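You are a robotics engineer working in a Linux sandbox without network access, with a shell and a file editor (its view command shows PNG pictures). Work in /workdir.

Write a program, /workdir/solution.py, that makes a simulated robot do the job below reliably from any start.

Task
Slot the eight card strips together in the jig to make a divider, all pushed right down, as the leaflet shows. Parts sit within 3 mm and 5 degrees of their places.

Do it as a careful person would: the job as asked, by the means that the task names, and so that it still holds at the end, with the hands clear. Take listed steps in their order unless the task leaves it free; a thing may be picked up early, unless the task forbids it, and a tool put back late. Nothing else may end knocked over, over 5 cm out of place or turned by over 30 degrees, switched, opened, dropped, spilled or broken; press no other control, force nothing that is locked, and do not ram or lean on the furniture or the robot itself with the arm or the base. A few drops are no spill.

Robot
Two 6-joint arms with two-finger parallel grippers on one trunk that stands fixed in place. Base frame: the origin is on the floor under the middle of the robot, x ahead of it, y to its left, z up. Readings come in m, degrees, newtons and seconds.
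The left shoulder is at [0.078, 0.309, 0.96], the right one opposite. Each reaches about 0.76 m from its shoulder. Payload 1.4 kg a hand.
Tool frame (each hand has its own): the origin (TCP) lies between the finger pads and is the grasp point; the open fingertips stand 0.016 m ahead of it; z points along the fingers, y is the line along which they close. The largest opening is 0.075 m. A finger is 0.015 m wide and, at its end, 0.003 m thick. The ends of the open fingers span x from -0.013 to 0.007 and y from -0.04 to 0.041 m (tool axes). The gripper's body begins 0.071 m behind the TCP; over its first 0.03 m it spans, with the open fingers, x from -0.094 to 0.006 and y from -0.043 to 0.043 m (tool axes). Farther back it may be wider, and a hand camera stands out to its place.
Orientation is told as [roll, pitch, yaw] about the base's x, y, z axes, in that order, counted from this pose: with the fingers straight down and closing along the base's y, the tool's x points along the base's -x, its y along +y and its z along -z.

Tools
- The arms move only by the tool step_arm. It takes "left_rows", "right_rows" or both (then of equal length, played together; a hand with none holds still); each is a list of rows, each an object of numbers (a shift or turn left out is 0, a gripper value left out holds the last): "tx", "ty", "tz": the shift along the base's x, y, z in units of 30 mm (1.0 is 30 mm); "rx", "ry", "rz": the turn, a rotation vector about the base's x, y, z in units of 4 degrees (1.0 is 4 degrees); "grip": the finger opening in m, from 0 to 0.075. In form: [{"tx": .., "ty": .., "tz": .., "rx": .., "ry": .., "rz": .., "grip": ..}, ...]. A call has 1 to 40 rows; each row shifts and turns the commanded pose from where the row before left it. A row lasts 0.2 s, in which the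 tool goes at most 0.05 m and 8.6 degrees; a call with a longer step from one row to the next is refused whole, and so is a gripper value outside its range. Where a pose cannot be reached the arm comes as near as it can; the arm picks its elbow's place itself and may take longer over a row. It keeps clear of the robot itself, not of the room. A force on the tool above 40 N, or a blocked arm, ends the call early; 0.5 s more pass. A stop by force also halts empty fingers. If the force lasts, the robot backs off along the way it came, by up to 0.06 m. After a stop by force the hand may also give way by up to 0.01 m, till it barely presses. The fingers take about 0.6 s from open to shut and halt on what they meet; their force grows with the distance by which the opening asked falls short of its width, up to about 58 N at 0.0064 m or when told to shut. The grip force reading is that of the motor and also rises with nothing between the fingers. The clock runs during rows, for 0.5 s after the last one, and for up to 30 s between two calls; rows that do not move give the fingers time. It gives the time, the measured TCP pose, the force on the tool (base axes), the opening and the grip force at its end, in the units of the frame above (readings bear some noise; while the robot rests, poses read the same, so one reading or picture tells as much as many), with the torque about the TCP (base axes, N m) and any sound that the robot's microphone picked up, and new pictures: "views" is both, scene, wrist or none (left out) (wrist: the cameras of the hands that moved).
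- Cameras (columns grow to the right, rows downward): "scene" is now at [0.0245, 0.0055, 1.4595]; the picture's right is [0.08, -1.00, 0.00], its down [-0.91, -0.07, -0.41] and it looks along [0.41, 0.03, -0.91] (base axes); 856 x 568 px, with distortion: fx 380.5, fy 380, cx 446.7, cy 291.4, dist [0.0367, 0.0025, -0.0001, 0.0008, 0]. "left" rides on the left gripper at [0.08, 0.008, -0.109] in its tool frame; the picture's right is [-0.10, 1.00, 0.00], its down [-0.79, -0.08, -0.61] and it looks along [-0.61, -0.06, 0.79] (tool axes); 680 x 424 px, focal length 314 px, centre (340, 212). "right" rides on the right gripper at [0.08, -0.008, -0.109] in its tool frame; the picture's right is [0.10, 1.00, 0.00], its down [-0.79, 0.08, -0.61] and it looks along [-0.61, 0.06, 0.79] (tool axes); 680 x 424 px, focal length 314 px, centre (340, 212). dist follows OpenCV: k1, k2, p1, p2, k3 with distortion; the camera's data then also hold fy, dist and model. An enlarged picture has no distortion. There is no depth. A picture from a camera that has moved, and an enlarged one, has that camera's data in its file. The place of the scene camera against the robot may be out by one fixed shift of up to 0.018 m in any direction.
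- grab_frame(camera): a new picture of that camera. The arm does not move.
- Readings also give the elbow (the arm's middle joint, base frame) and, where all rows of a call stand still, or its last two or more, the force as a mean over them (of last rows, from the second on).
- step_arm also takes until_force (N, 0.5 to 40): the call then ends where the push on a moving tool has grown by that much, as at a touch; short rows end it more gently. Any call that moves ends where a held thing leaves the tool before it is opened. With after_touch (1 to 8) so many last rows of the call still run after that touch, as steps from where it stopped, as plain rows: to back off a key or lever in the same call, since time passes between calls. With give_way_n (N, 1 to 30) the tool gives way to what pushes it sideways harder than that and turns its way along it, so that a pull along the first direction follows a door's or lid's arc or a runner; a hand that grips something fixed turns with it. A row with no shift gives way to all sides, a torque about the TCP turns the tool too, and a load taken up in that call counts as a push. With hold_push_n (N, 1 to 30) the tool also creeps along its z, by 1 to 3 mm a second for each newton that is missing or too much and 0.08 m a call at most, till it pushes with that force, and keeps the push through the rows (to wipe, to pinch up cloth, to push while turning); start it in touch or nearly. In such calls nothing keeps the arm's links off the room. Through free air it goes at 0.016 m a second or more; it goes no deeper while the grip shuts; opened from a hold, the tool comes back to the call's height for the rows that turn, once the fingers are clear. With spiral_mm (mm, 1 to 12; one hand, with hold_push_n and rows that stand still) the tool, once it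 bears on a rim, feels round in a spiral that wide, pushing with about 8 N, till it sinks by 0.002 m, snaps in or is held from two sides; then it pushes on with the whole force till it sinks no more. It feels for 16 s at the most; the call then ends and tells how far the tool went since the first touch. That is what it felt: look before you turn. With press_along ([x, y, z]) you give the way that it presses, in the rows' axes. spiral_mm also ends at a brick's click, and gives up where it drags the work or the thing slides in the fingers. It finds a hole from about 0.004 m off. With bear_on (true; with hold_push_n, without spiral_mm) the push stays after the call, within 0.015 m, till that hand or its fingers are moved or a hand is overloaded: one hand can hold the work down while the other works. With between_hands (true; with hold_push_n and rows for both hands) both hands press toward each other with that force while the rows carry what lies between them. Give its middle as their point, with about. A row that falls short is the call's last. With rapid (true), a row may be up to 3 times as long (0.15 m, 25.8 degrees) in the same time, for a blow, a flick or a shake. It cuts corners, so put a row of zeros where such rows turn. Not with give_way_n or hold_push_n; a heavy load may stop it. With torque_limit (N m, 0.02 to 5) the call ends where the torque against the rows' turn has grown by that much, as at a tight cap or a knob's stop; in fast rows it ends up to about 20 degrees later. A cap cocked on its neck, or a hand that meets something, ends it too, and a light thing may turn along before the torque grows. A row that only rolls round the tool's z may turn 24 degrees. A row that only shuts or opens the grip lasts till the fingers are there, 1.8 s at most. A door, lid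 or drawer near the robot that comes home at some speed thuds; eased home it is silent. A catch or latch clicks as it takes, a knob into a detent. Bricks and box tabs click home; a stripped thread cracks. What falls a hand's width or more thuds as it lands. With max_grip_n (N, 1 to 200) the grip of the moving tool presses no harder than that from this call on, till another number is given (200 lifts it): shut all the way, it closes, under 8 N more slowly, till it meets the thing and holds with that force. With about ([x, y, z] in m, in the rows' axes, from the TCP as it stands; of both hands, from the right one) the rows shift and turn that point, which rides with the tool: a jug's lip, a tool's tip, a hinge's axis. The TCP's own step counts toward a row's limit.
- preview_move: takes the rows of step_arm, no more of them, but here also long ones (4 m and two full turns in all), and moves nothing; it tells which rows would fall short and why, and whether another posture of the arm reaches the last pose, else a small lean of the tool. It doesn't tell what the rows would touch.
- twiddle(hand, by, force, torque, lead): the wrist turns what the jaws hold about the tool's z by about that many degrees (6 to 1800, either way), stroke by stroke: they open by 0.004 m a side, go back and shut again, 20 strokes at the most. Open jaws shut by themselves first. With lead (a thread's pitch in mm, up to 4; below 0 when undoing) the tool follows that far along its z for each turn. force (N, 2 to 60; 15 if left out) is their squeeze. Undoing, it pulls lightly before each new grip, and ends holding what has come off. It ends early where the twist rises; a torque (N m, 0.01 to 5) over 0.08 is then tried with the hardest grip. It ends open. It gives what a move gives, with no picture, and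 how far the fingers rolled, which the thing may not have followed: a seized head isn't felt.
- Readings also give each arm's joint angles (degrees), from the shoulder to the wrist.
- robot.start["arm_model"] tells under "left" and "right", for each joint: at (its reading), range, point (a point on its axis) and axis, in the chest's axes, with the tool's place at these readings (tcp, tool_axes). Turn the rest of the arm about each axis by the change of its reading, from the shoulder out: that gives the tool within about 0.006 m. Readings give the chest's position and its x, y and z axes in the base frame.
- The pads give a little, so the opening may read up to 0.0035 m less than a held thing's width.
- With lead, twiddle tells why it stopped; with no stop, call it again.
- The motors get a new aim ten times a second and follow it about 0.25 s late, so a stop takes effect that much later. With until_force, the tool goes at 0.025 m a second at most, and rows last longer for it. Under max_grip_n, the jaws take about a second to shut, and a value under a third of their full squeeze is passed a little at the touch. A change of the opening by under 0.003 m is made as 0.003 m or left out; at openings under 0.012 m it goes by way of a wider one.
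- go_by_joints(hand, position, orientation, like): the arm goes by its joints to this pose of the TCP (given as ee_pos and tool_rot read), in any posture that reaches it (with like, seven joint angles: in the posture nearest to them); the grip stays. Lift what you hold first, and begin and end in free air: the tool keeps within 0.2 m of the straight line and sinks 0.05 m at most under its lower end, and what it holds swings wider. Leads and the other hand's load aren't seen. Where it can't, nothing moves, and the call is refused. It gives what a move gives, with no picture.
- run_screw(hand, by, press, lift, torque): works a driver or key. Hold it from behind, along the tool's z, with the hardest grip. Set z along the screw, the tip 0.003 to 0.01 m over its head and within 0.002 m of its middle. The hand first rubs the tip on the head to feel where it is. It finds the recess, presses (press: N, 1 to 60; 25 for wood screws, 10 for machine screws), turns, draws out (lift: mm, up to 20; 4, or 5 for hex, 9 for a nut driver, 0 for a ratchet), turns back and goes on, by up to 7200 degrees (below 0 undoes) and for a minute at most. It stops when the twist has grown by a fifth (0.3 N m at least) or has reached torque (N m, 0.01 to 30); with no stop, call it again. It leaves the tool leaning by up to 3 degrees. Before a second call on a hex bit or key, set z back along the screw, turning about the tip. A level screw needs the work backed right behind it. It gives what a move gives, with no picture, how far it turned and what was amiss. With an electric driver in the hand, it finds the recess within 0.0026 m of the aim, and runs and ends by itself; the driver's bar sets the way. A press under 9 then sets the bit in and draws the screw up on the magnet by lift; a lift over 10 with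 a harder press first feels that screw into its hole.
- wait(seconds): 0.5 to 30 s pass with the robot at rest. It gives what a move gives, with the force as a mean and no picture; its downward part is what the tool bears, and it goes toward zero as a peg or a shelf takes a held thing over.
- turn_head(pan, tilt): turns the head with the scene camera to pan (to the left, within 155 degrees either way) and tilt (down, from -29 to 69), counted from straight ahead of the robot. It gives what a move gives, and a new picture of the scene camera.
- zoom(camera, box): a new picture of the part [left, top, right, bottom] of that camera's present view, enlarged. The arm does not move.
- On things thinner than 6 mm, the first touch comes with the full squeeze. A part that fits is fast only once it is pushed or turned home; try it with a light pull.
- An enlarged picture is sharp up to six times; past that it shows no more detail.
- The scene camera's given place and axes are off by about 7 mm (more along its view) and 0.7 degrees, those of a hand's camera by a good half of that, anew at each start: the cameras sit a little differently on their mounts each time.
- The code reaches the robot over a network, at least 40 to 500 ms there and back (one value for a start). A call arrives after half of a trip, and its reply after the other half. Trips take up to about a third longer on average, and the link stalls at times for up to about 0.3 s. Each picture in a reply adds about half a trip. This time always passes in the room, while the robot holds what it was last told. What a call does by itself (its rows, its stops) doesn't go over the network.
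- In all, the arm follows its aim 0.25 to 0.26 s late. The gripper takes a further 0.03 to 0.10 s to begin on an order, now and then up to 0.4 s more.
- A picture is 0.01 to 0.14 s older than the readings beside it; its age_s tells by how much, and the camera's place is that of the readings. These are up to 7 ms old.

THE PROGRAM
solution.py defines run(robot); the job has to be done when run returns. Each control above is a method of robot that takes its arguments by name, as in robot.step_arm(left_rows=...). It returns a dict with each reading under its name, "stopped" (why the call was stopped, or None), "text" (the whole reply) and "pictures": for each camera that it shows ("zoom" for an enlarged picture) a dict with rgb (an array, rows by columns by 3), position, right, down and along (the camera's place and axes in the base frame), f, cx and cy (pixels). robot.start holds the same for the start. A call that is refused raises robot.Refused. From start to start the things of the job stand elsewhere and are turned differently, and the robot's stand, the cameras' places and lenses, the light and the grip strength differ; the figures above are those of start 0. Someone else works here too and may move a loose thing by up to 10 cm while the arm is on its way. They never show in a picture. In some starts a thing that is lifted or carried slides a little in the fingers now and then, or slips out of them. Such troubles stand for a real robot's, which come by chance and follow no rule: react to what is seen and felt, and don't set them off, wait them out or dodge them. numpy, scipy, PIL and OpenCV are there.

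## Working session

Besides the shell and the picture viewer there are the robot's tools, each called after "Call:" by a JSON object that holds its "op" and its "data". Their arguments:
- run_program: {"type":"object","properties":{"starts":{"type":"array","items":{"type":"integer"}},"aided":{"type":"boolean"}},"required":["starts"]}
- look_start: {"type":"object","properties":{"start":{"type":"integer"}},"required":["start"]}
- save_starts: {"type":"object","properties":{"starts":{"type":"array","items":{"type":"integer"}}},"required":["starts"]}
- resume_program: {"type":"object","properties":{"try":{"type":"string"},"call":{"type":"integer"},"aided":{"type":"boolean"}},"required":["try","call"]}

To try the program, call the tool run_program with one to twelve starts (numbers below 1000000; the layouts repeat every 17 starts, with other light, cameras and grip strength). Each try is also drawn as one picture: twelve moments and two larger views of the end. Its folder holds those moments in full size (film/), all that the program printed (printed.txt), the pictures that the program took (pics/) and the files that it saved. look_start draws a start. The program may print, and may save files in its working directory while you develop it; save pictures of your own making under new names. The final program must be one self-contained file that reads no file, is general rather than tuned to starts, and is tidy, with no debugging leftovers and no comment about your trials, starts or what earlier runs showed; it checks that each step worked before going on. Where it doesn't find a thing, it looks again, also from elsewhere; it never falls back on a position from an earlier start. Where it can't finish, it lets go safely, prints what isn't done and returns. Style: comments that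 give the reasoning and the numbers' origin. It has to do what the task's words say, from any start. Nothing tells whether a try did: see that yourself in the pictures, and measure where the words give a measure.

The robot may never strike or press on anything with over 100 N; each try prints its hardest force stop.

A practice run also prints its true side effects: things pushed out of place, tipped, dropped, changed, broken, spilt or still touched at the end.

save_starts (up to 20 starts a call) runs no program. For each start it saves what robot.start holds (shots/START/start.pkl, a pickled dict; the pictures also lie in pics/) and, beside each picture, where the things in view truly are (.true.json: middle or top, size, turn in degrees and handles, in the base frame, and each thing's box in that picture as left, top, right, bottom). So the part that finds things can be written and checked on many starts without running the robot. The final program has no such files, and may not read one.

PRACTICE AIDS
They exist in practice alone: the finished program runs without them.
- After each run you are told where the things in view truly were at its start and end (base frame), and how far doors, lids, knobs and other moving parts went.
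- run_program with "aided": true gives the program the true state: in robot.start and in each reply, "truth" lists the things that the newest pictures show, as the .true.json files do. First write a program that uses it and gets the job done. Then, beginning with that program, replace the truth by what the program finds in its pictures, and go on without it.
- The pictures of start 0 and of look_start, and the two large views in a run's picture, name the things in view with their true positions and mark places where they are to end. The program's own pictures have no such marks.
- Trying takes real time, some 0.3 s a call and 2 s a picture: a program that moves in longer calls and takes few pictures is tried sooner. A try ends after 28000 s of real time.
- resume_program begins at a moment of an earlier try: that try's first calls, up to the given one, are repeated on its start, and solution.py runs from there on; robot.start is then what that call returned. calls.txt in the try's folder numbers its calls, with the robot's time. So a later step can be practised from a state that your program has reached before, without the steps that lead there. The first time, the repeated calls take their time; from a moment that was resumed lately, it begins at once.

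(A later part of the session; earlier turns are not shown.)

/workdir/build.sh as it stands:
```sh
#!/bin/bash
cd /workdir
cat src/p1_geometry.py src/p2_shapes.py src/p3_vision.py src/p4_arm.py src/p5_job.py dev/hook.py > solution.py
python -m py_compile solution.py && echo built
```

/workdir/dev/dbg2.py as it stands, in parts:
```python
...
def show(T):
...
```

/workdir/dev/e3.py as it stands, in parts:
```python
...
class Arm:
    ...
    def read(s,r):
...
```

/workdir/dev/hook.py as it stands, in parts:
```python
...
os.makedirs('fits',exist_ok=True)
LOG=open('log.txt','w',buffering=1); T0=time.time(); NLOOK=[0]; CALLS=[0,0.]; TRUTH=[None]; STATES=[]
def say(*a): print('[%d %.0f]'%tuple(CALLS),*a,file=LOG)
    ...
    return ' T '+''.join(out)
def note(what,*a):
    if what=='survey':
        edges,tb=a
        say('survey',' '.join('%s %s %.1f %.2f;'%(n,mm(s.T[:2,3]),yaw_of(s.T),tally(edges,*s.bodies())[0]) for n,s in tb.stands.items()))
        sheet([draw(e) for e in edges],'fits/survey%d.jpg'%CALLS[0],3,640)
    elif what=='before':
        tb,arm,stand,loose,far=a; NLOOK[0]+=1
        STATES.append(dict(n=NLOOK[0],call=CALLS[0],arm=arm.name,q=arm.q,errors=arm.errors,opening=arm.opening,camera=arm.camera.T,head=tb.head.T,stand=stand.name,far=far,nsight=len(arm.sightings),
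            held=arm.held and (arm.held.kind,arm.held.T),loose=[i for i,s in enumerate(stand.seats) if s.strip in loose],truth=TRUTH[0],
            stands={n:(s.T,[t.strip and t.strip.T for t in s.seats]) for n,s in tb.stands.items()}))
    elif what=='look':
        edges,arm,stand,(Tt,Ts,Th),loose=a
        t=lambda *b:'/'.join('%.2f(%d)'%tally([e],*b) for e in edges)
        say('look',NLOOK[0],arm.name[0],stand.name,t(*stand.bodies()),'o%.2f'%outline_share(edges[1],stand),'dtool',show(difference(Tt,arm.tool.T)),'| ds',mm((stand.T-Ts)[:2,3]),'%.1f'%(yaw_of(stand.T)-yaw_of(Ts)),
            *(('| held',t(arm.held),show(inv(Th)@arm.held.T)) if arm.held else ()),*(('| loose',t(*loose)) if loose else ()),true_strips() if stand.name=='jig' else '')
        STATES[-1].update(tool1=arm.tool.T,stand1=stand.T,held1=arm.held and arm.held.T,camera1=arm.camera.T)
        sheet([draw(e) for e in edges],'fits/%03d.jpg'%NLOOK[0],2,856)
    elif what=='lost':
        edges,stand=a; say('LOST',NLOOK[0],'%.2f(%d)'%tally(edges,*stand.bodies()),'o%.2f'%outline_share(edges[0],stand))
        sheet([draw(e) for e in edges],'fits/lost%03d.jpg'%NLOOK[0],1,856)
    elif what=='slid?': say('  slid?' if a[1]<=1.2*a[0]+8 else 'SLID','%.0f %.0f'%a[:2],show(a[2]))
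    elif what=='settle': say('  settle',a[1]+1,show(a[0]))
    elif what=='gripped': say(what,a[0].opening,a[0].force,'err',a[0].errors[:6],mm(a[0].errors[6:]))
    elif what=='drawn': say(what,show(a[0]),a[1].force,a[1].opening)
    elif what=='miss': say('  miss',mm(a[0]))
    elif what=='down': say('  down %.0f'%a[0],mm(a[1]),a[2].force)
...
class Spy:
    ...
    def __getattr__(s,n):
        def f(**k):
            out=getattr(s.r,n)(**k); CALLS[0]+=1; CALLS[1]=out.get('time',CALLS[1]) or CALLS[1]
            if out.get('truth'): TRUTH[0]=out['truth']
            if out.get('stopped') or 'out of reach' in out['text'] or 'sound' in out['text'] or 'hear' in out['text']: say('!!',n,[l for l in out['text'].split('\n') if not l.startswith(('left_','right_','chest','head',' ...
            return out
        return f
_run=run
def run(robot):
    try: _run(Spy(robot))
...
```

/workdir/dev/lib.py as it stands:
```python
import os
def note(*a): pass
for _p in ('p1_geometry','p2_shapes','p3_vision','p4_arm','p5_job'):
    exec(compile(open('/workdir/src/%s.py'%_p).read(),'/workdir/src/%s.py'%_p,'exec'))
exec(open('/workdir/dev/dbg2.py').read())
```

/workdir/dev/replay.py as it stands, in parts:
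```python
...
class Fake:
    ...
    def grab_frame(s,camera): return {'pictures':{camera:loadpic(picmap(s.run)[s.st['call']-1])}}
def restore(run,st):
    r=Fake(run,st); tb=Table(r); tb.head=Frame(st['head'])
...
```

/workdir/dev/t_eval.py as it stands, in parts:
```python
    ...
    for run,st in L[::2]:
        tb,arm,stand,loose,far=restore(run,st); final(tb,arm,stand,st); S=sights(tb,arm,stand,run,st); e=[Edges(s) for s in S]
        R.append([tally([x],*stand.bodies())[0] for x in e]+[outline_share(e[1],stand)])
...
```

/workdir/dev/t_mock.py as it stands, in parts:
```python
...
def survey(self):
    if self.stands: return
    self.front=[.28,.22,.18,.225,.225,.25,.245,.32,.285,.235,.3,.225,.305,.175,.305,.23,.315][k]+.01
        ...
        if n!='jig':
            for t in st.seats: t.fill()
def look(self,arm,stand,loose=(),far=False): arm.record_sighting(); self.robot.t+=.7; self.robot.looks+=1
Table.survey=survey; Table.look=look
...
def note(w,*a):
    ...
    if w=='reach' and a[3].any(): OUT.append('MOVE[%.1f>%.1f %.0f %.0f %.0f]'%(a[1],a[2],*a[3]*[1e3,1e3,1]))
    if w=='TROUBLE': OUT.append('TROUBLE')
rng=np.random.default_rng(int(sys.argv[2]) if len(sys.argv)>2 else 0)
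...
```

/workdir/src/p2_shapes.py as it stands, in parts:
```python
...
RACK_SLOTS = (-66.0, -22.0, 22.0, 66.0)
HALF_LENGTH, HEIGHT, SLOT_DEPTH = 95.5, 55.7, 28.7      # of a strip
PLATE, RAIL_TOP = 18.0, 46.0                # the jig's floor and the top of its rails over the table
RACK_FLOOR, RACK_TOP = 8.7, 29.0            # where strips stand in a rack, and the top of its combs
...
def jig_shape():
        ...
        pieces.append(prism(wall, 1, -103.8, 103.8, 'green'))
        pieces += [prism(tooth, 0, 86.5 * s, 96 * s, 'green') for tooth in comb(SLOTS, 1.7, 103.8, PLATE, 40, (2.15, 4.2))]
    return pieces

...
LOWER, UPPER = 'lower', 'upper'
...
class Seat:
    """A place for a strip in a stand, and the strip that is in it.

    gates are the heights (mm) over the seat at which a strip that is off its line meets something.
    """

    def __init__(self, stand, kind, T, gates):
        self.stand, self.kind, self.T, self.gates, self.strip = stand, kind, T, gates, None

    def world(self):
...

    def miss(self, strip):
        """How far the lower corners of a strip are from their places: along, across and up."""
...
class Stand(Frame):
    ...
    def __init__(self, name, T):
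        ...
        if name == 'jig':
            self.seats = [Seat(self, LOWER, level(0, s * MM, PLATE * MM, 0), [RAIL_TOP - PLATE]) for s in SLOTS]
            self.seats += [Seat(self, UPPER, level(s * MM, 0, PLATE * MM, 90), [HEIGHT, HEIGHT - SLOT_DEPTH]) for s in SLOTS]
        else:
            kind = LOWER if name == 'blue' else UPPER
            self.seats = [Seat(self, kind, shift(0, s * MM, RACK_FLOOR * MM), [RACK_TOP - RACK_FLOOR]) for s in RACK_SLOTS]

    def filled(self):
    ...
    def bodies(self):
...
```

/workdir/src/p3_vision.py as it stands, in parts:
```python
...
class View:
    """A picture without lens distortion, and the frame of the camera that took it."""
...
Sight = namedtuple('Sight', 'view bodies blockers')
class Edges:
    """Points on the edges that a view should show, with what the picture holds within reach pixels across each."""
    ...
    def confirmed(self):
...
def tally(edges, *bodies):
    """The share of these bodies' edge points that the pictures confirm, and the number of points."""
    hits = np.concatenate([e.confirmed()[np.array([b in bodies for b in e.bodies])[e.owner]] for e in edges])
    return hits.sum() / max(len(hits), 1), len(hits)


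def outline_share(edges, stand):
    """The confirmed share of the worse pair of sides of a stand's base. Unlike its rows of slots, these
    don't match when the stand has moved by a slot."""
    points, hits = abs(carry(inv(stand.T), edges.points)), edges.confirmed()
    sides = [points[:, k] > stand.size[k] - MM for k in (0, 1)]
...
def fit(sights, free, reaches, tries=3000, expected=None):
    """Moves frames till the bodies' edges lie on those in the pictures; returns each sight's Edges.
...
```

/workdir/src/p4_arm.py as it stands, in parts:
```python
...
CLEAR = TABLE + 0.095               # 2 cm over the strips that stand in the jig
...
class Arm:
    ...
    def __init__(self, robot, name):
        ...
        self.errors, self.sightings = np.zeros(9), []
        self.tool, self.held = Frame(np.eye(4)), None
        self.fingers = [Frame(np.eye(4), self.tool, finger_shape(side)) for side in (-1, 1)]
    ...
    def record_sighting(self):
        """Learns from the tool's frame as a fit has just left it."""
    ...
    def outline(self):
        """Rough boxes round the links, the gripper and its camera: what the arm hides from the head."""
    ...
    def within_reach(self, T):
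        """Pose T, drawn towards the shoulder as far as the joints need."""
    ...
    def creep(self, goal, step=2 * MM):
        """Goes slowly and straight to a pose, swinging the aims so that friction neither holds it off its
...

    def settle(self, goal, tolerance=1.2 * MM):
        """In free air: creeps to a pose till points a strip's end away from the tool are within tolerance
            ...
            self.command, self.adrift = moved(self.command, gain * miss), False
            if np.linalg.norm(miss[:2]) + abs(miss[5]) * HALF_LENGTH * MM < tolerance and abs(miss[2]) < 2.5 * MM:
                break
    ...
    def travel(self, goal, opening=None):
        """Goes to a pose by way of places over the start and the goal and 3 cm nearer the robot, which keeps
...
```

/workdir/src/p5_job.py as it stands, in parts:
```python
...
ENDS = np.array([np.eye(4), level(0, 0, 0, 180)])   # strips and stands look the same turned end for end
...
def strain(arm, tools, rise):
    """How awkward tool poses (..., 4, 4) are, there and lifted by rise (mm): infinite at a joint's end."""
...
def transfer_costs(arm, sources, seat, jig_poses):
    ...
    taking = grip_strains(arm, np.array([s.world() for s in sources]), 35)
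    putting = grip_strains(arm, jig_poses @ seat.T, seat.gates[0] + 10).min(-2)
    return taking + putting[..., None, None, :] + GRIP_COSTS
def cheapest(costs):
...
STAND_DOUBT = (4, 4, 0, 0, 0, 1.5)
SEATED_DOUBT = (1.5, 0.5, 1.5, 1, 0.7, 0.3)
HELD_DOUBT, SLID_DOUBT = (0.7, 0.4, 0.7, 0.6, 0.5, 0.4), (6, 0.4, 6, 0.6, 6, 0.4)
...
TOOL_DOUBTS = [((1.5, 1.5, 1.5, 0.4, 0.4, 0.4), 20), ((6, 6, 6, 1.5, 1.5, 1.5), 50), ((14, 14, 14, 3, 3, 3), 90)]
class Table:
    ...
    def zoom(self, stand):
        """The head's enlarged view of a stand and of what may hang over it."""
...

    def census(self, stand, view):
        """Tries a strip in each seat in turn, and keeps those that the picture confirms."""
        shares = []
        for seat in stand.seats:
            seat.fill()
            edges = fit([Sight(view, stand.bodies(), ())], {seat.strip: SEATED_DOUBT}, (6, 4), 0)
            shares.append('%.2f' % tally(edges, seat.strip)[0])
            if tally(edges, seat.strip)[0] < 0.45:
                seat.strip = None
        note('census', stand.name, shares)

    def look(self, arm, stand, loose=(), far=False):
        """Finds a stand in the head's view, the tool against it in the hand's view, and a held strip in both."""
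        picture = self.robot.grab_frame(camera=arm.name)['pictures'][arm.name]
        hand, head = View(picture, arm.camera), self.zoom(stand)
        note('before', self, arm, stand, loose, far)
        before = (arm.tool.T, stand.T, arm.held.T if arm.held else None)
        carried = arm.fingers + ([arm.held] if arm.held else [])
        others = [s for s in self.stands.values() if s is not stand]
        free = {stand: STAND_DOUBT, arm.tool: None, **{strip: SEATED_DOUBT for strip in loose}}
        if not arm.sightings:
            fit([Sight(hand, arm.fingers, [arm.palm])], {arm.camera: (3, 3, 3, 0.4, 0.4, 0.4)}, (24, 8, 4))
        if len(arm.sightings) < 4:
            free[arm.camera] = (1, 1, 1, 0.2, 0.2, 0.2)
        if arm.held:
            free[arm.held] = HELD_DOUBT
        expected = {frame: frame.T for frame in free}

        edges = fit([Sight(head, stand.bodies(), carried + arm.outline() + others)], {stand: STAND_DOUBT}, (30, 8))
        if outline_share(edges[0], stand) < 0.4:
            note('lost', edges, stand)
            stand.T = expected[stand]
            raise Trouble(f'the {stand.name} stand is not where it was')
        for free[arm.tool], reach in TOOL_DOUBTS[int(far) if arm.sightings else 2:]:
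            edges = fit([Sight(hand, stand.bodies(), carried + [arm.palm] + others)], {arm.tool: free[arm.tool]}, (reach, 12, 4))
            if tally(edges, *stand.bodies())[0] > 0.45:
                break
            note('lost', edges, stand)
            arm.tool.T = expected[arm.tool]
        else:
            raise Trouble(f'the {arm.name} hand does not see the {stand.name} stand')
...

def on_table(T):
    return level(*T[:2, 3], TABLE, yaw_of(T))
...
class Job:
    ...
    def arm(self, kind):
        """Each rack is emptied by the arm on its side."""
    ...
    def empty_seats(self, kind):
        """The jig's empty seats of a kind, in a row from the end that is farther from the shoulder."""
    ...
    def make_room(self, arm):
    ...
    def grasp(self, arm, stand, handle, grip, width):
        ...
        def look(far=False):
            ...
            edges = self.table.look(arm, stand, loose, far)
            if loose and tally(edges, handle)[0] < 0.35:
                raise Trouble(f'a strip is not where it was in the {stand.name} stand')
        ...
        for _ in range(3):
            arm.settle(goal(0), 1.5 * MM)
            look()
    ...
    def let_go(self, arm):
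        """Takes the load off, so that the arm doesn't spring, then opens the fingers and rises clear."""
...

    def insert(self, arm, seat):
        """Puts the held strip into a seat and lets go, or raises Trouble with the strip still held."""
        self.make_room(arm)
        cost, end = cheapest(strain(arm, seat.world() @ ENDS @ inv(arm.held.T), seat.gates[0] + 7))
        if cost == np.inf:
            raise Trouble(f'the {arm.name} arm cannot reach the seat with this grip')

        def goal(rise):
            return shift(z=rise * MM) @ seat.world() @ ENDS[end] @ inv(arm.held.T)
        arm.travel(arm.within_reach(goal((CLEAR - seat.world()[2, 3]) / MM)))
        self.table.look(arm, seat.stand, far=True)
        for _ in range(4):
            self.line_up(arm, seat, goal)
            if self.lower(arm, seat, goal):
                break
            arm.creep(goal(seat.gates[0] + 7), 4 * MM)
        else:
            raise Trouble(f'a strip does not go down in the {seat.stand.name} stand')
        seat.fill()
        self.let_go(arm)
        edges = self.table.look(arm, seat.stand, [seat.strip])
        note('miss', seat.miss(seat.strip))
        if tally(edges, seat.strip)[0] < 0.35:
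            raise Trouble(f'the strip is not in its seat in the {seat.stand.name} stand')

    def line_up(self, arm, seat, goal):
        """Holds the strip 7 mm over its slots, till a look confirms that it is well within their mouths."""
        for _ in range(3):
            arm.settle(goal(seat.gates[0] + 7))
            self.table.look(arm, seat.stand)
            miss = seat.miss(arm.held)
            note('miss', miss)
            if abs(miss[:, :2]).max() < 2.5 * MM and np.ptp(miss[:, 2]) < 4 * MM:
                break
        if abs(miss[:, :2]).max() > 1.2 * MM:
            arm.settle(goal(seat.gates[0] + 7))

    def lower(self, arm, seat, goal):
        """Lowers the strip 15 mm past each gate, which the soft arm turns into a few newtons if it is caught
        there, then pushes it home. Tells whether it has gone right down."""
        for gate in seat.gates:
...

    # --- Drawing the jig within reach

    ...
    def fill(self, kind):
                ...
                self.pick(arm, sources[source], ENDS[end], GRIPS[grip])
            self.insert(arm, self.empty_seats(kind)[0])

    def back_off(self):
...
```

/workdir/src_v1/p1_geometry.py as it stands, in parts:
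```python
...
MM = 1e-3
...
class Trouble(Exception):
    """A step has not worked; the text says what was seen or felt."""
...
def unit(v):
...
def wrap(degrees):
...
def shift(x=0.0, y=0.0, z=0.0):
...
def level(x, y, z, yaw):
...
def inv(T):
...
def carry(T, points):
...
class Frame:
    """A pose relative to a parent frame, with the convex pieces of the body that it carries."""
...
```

```bash
cd /workdir; python - <<'E'
s=open('src/p2_shapes.py').read()
s=s.replace('''    gates are the heights (mm) over the seat at which a strip that is off its line meets something.
    """

    def __init__(self, stand, kind, T, gates):
        self.stand, self.kind, self.T, self.gates, self.strip = stand, kind, T, gates, None
''','''    rim is the height (mm) over the seat at which a strip is clear of the stand; gates are those at which
    a strip that is off its line is caught.
    """

    def __init__(self, stand, kind, T, rim, *gates):
        self.stand, self.kind, self.T, self.rim, self.gates, self.strip = stand, kind, T, rim, gates, None
''')
s=s.replace("[RAIL_TOP - PLATE]) for","RAIL_TOP - PLATE, TEETH_TOP - PLATE) for").replace("[HEIGHT, HEIGHT - SLOT_DEPTH])","HEIGHT, HEIGHT, HEIGHT - SLOT_DEPTH)")
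s=s.replace('''            kind = LOWER if name == 'blue' else UPPER
            self.seats = [Seat(self, kind, shift(0, s * MM, RACK_FLOOR * MM), [RACK_TOP - RACK_FLOOR]) for s in RACK_SLOTS]''','''            kind, depth = LOWER if name == 'blue' else UPPER, RACK_TOP - RACK_FLOOR
            self.seats = [Seat(self, kind, shift(0, s * MM, RACK_FLOOR * MM), depth, depth) for s in RACK_SLOTS]''')
s=s.replace("PLATE, RAIL_TOP = 18.0, 46.0                # the jig's floor and the top of its rails over the table","PLATE, TEETH_TOP, RAIL_TOP = 18.0, 40.0, 46.0           # the jig's floor, and its rails, over the table")
s=s.replace("PLATE, 40, (2.15","PLATE, TEETH_TOP, (2.15")
open('src/p2_shapes.py','w').write(s)

s=open('src/p3_vision.py').read()
s=s.replace('''    return hits.sum() / max(len(hits), 1), len(hits)
''','''    return hits.sum() / max(len(hits), 1), len(hits)


def support(edges):
    """How well the pictures bear a fit out: its confirmed points, less half of the others."""
    return sum((1.5 * e.confirmed() - 0.5).sum() for e in edges)
''')
open('src/p3_vision.py','w').write(s)

s=open('src/p5_job.py').read()
s=s.replace("seat.gates[0]","seat.rim")
a=s.index('    def census('); b=s.index('def on_table')
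s=s[:a]+'''    def census(self, stand, view):
        """Tries a strip in each seat in turn, and keeps those that the picture confirms. A doubtful seat
        stays as it was."""
        shares = []
        for seat in stand.seats:
            needed = 0.4 if seat.strip else 0.6
            seat.fill()
            edges = fit([Sight(view, stand.bodies(), ())], {seat.strip: SEATED_DOUBT}, (10, 6, 4), 0)
            shares.append('%.2f' % tally(edges, seat.strip)[0])
            if tally(edges, seat.strip)[0] < needed:
                seat.strip = None
        note('census', stand.name, shares)

    def look(self, arm, stand, loose=(), far=False):
        """Finds a stand in the head's view, the tool against it in the hand's view, and the loose strips and a
        held one in both."""
        picture = self.robot.grab_frame(camera=arm.name)['pictures'][arm.name]
        hand, head = View(picture, arm.camera), self.zoom(stand)
        note('before', self, arm, stand, loose, far)
        before = (arm.tool.T, stand.T, arm.held.T if arm.held else None)
        carried = arm.fingers + ([arm.held] if arm.held else [])
        others = [s for s in self.stands.values() if s is not stand]
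        sights = [Sight(hand, stand.bodies() + carried, [arm.palm] + others), Sight(head, stand.bodies() + carried, arm.outline() + others)]
        free = {stand: STAND_DOUBT, arm.tool: None, **{strip: SEATED_DOUBT for strip in loose}}
        if not arm.sightings:
            fit([Sight(hand, arm.fingers, [arm.palm])], {arm.camera: (3, 3, 3, 0.4, 0.4, 0.4)}, (24, 8, 4))
        if len(arm.sightings) < 4:
            free[arm.camera] = (1, 1, 1, 0.2, 0.2, 0.2)
        if arm.held:
            free[arm.held] = HELD_DOUBT
        expected = poses_of(free)

        edges = fit([only(sights[1], stand.bodies())], {stand: STAND_DOUBT}, (30, 8))
        if outline_share(edges[0], stand) < 0.35:
            note('lost', edges, stand)
            restore(expected)
            raise Trouble(f'the {stand.name} stand is not where it was')

        # A wider search for the tool has to win by a margin, since rows of slots also match a slot off.
        start, results = poses_of(free), []
        for rank, (free[arm.tool], reach) in enumerate(TOOL_DOUBTS):
            restore(start)
            fit([only(sights[0], stand.bodies())], {arm.tool: free[arm.tool]}, (reach, 12, 4))
            edges = fit(sights, free, (10, 6, 4), 0, expected)
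            results.append((support(edges) - 5 * rank, tally(edges[:1], *stand.bodies())[0], poses_of(free), free[arm.tool]))
            _, share, best, free[arm.tool] = max(results, key=lambda result: result[0])
            if share > 0.7 and rank >= (far if arm.sightings else 2):
                break
        note('tool', [r[:2] for r in results])
        restore(best)
        if share < 0.5:
            note('lost', edges, stand)
            restore(expected)
            raise Trouble(f'the {arm.name} hand does not see the {stand.name} stand')

        # Only the strip's face tells whether it has slid, and that takes some hundred points on its edges.
        arm.checked = bool(arm.held) and tally([Edges(sights[1])], arm.held)[1] > 110
        if arm.checked:
            free[arm.held] = SLID_DOUBT
            search_for(arm.held, sights, SLID_DOUBT, 60)
        for strip in loose:
            search_for(strip, sights, SEATED_DOUBT, 16)
        edges = fit(sights, free, (6, 4), 0, expected)
        note('look', edges, arm, stand, before, loose)
        arm.record_sighting()
        return edges


def poses_of(frames):
    return {frame: frame.T for frame in frames}


def restore(poses):
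    for frame, T in poses.items():
        frame.T = T


def only(sight, bodies):
    """The sight with just these bodies looked for; its others still hide them."""
    return Sight(sight.view, bodies, list(sight.blockers) + [b for b in sight.bodies if b not in bodies])


def search_for(body, sights, doubt, reach):
    """Searches for one body, and moves it if another pose fits clearly better."""
    alone, steady = [only(sight, [body]) for sight in sights], body.T
    before = support([Edges(sight) for sight in alone])
    after = support(fit(alone, {body: doubt}, (reach, 10, 4)))
    note('slid?', before, after, inv(steady) @ body.T, reach)
    if after < before + 6:
        body.T = steady


'''+s[b:]

a=s.index('    def insert('); b=s.index('    # --- Drawing the jig')
s=s[:a]+'''    def insert(self, arm, seat):
        """Puts the held strip into a seat and lets go, or raises Trouble with the strip still held."""
        def goal(rise):
            return shift(z=rise * MM) @ seat.world() @ ENDS[end] @ inv(arm.held.T)
        self.make_room(arm)
        for attempt in range(4):
            cost, end = cheapest(strain(arm, seat.world() @ ENDS @ inv(arm.held.T), seat.rim + 7))
            if cost == np.inf:
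                raise Trouble(f'the {arm.name} arm cannot reach the seat with this grip')
            if attempt:
                self.show_strip(arm, seat.stand)
            arm.travel(arm.within_reach(goal((CLEAR - seat.world()[2, 3]) / MM)))
            self.table.look(arm, seat.stand, far=True)
            self.line_up(arm, seat, goal)
            if self.lower(arm, seat, goal):
                break
            arm.creep(goal(seat.rim + 10), 4 * MM)
        else:
            raise Trouble(f'a strip does not go down in the {seat.stand.name} stand')
        seat.fill()
        self.let_go(arm)
        edges = self.table.look(arm, seat.stand, [seat.strip])
        note('miss', seat.miss(seat.strip))
        if tally(edges, seat.strip)[0] < 0.4:
            raise Trouble(f'the strip is not in its seat in the {seat.stand.name} stand')

    def show_strip(self, arm, stand):
        """Holds the strip over a stand with its face towards the head, to see how it sits in the fingers."""
        x, y = (stand.T - self.table.head.T)[:2, 3]
        for aslant in (0, 25, -25):
            place = level(*stand.T[:2, 3] - 0.03 * unit((x, y)), CLEAR + 0.015, np.degrees(np.arctan2(y, x)) + 90 + aslant)
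            tools = np.array([arm.within_reach(place @ end @ inv(arm.held.T)) for end in ENDS])
            cost, end = cheapest(strain(arm, tools, 0) + np.linalg.norm(tools[:, :3, 3] - place[:3, 3], axis=1) / 0.03)
            if cost < np.inf:
                arm.travel(tools[end])
                self.table.look(arm, stand, far=True)
                note('shown', aslant, arm.checked)
                if arm.checked:
                    return

    def line_up(self, arm, seat, goal):
        """Holds the strip 7 mm over its slots, till a look confirms that it is well within their mouths."""
        for _ in range(3):
            arm.settle(goal(seat.rim + 7))
            self.table.look(arm, seat.stand, seat.crossing())
            miss = seat.miss(arm.held)
            note('miss', miss)
            if abs(miss[:, :2]).max() < 2.5 * MM and np.ptp(miss[:, 2]) < 4 * MM:
                break
        if abs(miss[:, :2]).max() > 1.5 * MM:
            arm.settle(goal(seat.rim + 7))

    def lower(self, arm, seat, goal):
        """Lowers the strip past each gate and pushes it home; tells whether it has gone right down. The soft
        arm trails by up to 8 mm in free air, and turns each further centimetre into 3 N on a strip that is caught."""
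        def height():
            return seat.miss(arm.held)[:, 2].max() / MM
        for gate in seat.gates:
            for beyond in (16, 26):
                arm.creep(goal(gate - beyond))
                note('down', gate - beyond, seat.miss(arm.held), arm)
                if height() < gate - 7:
                    break
            else:
                return False
        for beyond in (10, 25):
            arm.creep(goal(-beyond), 4 * MM)
            note('down', -beyond, seat.miss(arm.held), arm)
            self.table.look(arm, seat.stand)
            note('miss', seat.miss(arm.held))
            if height() < 4:
                return True
        return False

'''+s[b:]
s=s.replace("arm.settle(goal(0), 1.5 * MM)","arm.settle(goal(0), 2 * MM)")
s=s.replace("if loose and tally(edges, handle)[0] < 0.35:","if loose and tally(edges, handle)[0] < 0.4:")
s=s.replace('''            self.insert(arm, self.empty_seats(kind)[0])
''','''                if os.environ.get('SHOW', '1') == '1':
                    self.show_strip(arm, self.jig)
            self.insert(arm, self.empty_seats(kind)[0])
''')
open('src/p5_job.py','w').write(s)

s=open('src/p2_shapes.py').read()
s=s.replace('''    def miss(self, strip):''','''    def crossing(self):
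        """The strips that a strip for this seat has to slot into."""
        return [seat.strip for seat in self.stand.filled() if seat.kind != self.kind]

    def miss(self, strip):''')
open('src/p2_shapes.py','w').write(s)
s=open('src/p4_arm.py').read()
s=s.replace("def settle(self, goal, tolerance=1.2 * MM)","def settle(self, goal, tolerance=1.5 * MM)").replace("abs(miss[2]) < 2.5 * MM","abs(miss[2]) < 4 * MM")
s=s.replace("self.tool, self.held = Frame(np.eye(4)), None","self.tool, self.held, self.checked = Frame(np.eye(4)), None, False")
open('src/p4_arm.py','w').write(s)

s=open('dev/hook.py').read()
s=s.replace('''    elif what=='slid?': say('  slid?' if a[1]<=1.2*a[0]+8 else 'SLID','%.0f %.0f'%a[:2],show(a[2]))''','''    elif what=='slid?':
        if a[1]>=a[0]+6: say('SLID' if a[3]>30 else '  lean','%.0f %.0f'%a[:2],show(a[2]))
    elif what=='tool':
        if len(a[0])>2 or (len(a[0])>1 and a[0][1][0]>a[0][0][0]): say('  tool',' '.join('%.0f/%.2f'%r for r in a[0]))''')
s=s.replace('''def note(what,*a):''','''def held_error(arm,stand):
    t=TRUTH[0] or []; name={'jig':'divider jig'}.get(stand.name,stand.name+' strip rack'); S=[x for x in t if x['name']==name]
    if not S or not arm.held: return ''
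    W=arm.held.world(); c=carry(W,(0,0,HEIGHT*MM/2))+np.r_[S[0]['centre'][:2]-stand.T[:2,3],0]
    x=min((x for x in t if x['name']=='divider strip'),key=lambda x:np.linalg.norm(x['centre']-c),default=None)
    if not x: return ''
    d=W[:3,:3].T@(x['centre']-c)*1e3; dt=abs(wrap(2*x['tilt']))/2-np.degrees(np.arccos(min(W[2,2],1)))
    return ' %s(%.0f %.0f %.0f t%.0f)'%('ERR' if abs(d).max()>3.5 or abs(dt)>2.5 else 'e',*d,dt)
def note(what,*a):''')
s=s.replace("show(inv(Th)@arm.held.T)) if arm.held","show(inv(Th)@arm.held.T),held_error(arm,stand)) if arm.held")
s=s.replace("            if out.get('truth'): TRUTH[0]=out['truth']","""            if out.get('truth'):
                TRUTH[0]=out['truth']
                for x in TRUTH[0]:
                    if x['name']!='divider strip':
                        p=np.r_[np.array(x['centre'][:2])*1e3,x['yaw']]; o=SEEN.setdefault(x['name'],p)
                        if np.hypot(*(p-o)[:2])>4 or abs(wrap(2*(p-o)[2]))>5: say('MOVED',x['name'],p-o); SEEN[x['name']]=p""")
s=s.replace("STATES=[]","STATES=[]; SEEN={}")
open('dev/hook.py','w').write(s)
E
sed -i 's/def restore(run,st)/def recall(run,st)/' dev/replay.py; sed -i 's/restore(run,st)/recall(run,st)/' dev/*.py
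sed -i 's/arm.record_sighting(); self.robot.t+=.7/arm.record_sighting(); arm.checked=True; self.robot.t+=.7/' dev/t_mock.py
python dev/t_mock.py 0; K=1 python dev/t_eval.py look
```

```text
74 start [ 7.91 14.01 22.05] end [0.24 0.85 1.58] cpu 1.2735987420810817Traceback (most recent call last):
  File "/workdir/dev/t_mock.py", line 40, in <module>
    m=Mock(k); m.looks=0; m.job=Job(m); t=time.process_time(); m.job.run()
                                                               ~~~~~~~~~^^
  File "/workdir/src/p5_job.py", line 532, in run
    self.fill(kind)
    ~~~~~~~~~^^^^^^
  File "/workdir/src/p5_job.py", line 502, in fill
    self.show_strip(arm, self.jig)
    ~~~~~~~~~~~~~~~^^^^^^^^^^^^^^^
  File "/workdir/src/p5_job.py", line 360, in show_strip
    x, y = (stand.T - self.table.head.T)[:2, 3]
                      ^^^^^^^^^^^^^^^^^
AttributeError: 'NoneType' object has no attribute 'T'
```

```bash
cd /workdir; sed -i 's/^    if self.stands: return/    if self.stands: return\n    self.head=Frame(shift(.03,0,1.46))/' dev/t_mock.py; sed -i "s/    if w=='TROUBLE'/    if w=='shown' and a[0]: OUT.append('s%d'%a[0])\n    if w=='TROUBLE'/" dev/t_mock.py; python dev/t_mock.py 0; grep -n "SHOW" src/p5_job.py
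```

```text
0 MOVE[inf>4.0 -34 12 -22] l20(0.7) l10(0.2) l10(0.2) l15(0.4) u20(0.8) u10(0.3) u10(0.2) u10(0.2) | t442 looks 63 minmargin -1.2 cpu 0.7
1 MOVE[3.4>3.1 -36 0 22] l15(0.4) l10(0.2) l5(0.1) l0(0.0) u5(0.2) u5(0.1) u0(0.0) u0(0.0) | t463 looks 63 minmargin -1.2 cpu 0.7
2 l15(0.6) l5(0.1) l0(0.1) l0(0.1) u10(0.2) u5(0.1) u0(0.1) u0(0.1) | t431 looks 60 minmargin -4.9 cpu 0.5
3 l25(1.3) l15(0.4) l5(0.1) l5(0.1) u20(0.7) u10(0.2) u5(0.1) u5(0.1) | t408 looks 60 minmargin -1.2 cpu 0.5
4 MOVE[inf>5.1 -36 0 22] l30(1.6) l15(0.5) l5(0.1) l0(0.1) u25(1.1) u15(0.4) u10(0.2) u5(0.1) | t473 looks 63 minmargin -1.2 cpu 0.6
5 l10(0.3) l5(0.1) l0(0.0) l0(0.0) u5(0.2) u0(0.1) u0(0.0) u0(0.0) | t410 looks 60 minmargin -1.4 cpu 0.5
6 l20(0.7) l10(0.2) l5(0.2) l5(0.1) u5(0.1) u0(0.0) u0(0.0) u0(0.0) | t425 looks 60 minmargin -1.2 cpu 0.5
7 MOVE[inf>6.5 -34 -12 46] l10(0.2) l5(0.1) l5(0.1) l5(0.1) u30(1.5) u30(1.4) u25(1.0) u25(1.0) MOVE[0.0>0.0 -34 -12 46] | t486 looks 66 minmargin -1.2 cpu 0.7
8 MOVE[inf>6.1 -53 -19 -46] l15(0.4) l10(0.2) l10(0.2) l10(0.2) u20(0.7) u10(0.3) u5(0.1) u5(0.1) MOVE[0.0>0.0 -53 -19 -46] | t488 looks 66 minmargin -1.2 cpu 0.8
9 MOVE[inf>4.6 -34 12 22] l25(1.1) l10(0.2) l5(0.1) l0(0.0) u25(1.0) u15(0.5) u15(0.4) u10(0.2) | t473 looks 63 minmargin -1.2 cpu 0.6
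10 MOVE[8.2>4.5 -28 -23 -22] l5(0.0) l5(0.0) l5(0.0) l5(0.0) u35(2.0) u25(1.3) u25(1.0) u20(0.7) | t457 looks 63 minmargin -1.2 cpu 0.7
11 MOVE[8.5>3.7 -36 0 -22] l5(0.1) l0(0.1) l0(0.1) l0(0.1) u25(1.1) u15(0.4) u10(0.2) u5(0.1) | t454 looks 63 minmargin -1.1 cpu 0.7
12 l30(1.4) l30(1.4) l25(1.0) l25(1.0) u30(1.5) u20(0.7) u15(0.4) u10(0.2) | t413 looks 60 minmargin -3.8 cpu 1.2
13 l0(0.0) l0(0.0) l0(0.0) l0(0.0) u10(0.2) u5(0.1) u5(0.0) u0(0.0) | t420 looks 60 minmargin -1.2 cpu 0.5
14 MOVE[inf>6.4 -53 19 -46] l25(1.0) l20(0.6) l20(0.6) l15(0.4) u15(0.4) u10(0.2) u10(0.2) u10(0.2) MOVE[0.0>0.0 -53 19 -46] | t497 looks 66 minmargin -1.2 cpu 0.8
15 MOVE[inf>4.2 -28 23 -22] l25(1.1) l10(0.3) l0(0.1) l0(0.1) u15(0.6) u0(0.1) u0(0.1) u0(0.1) | t466 looks 63 minmargin -1.2 cpu 0.8
16 MOVE[9.1>5.2 -36 0 -22] l35(2.0) l35(2.0) l30(1.8) l35(2.0) u20(0.7) u15(0.4) u10(0.2) u15(0.4) | t459 looks 63 minmargin -1.2 cpu 1.2
501:                if os.environ.get('SHOW', '1') == '1':
```

```bash
cd /workdir; ./build.sh
```

```text
built
```

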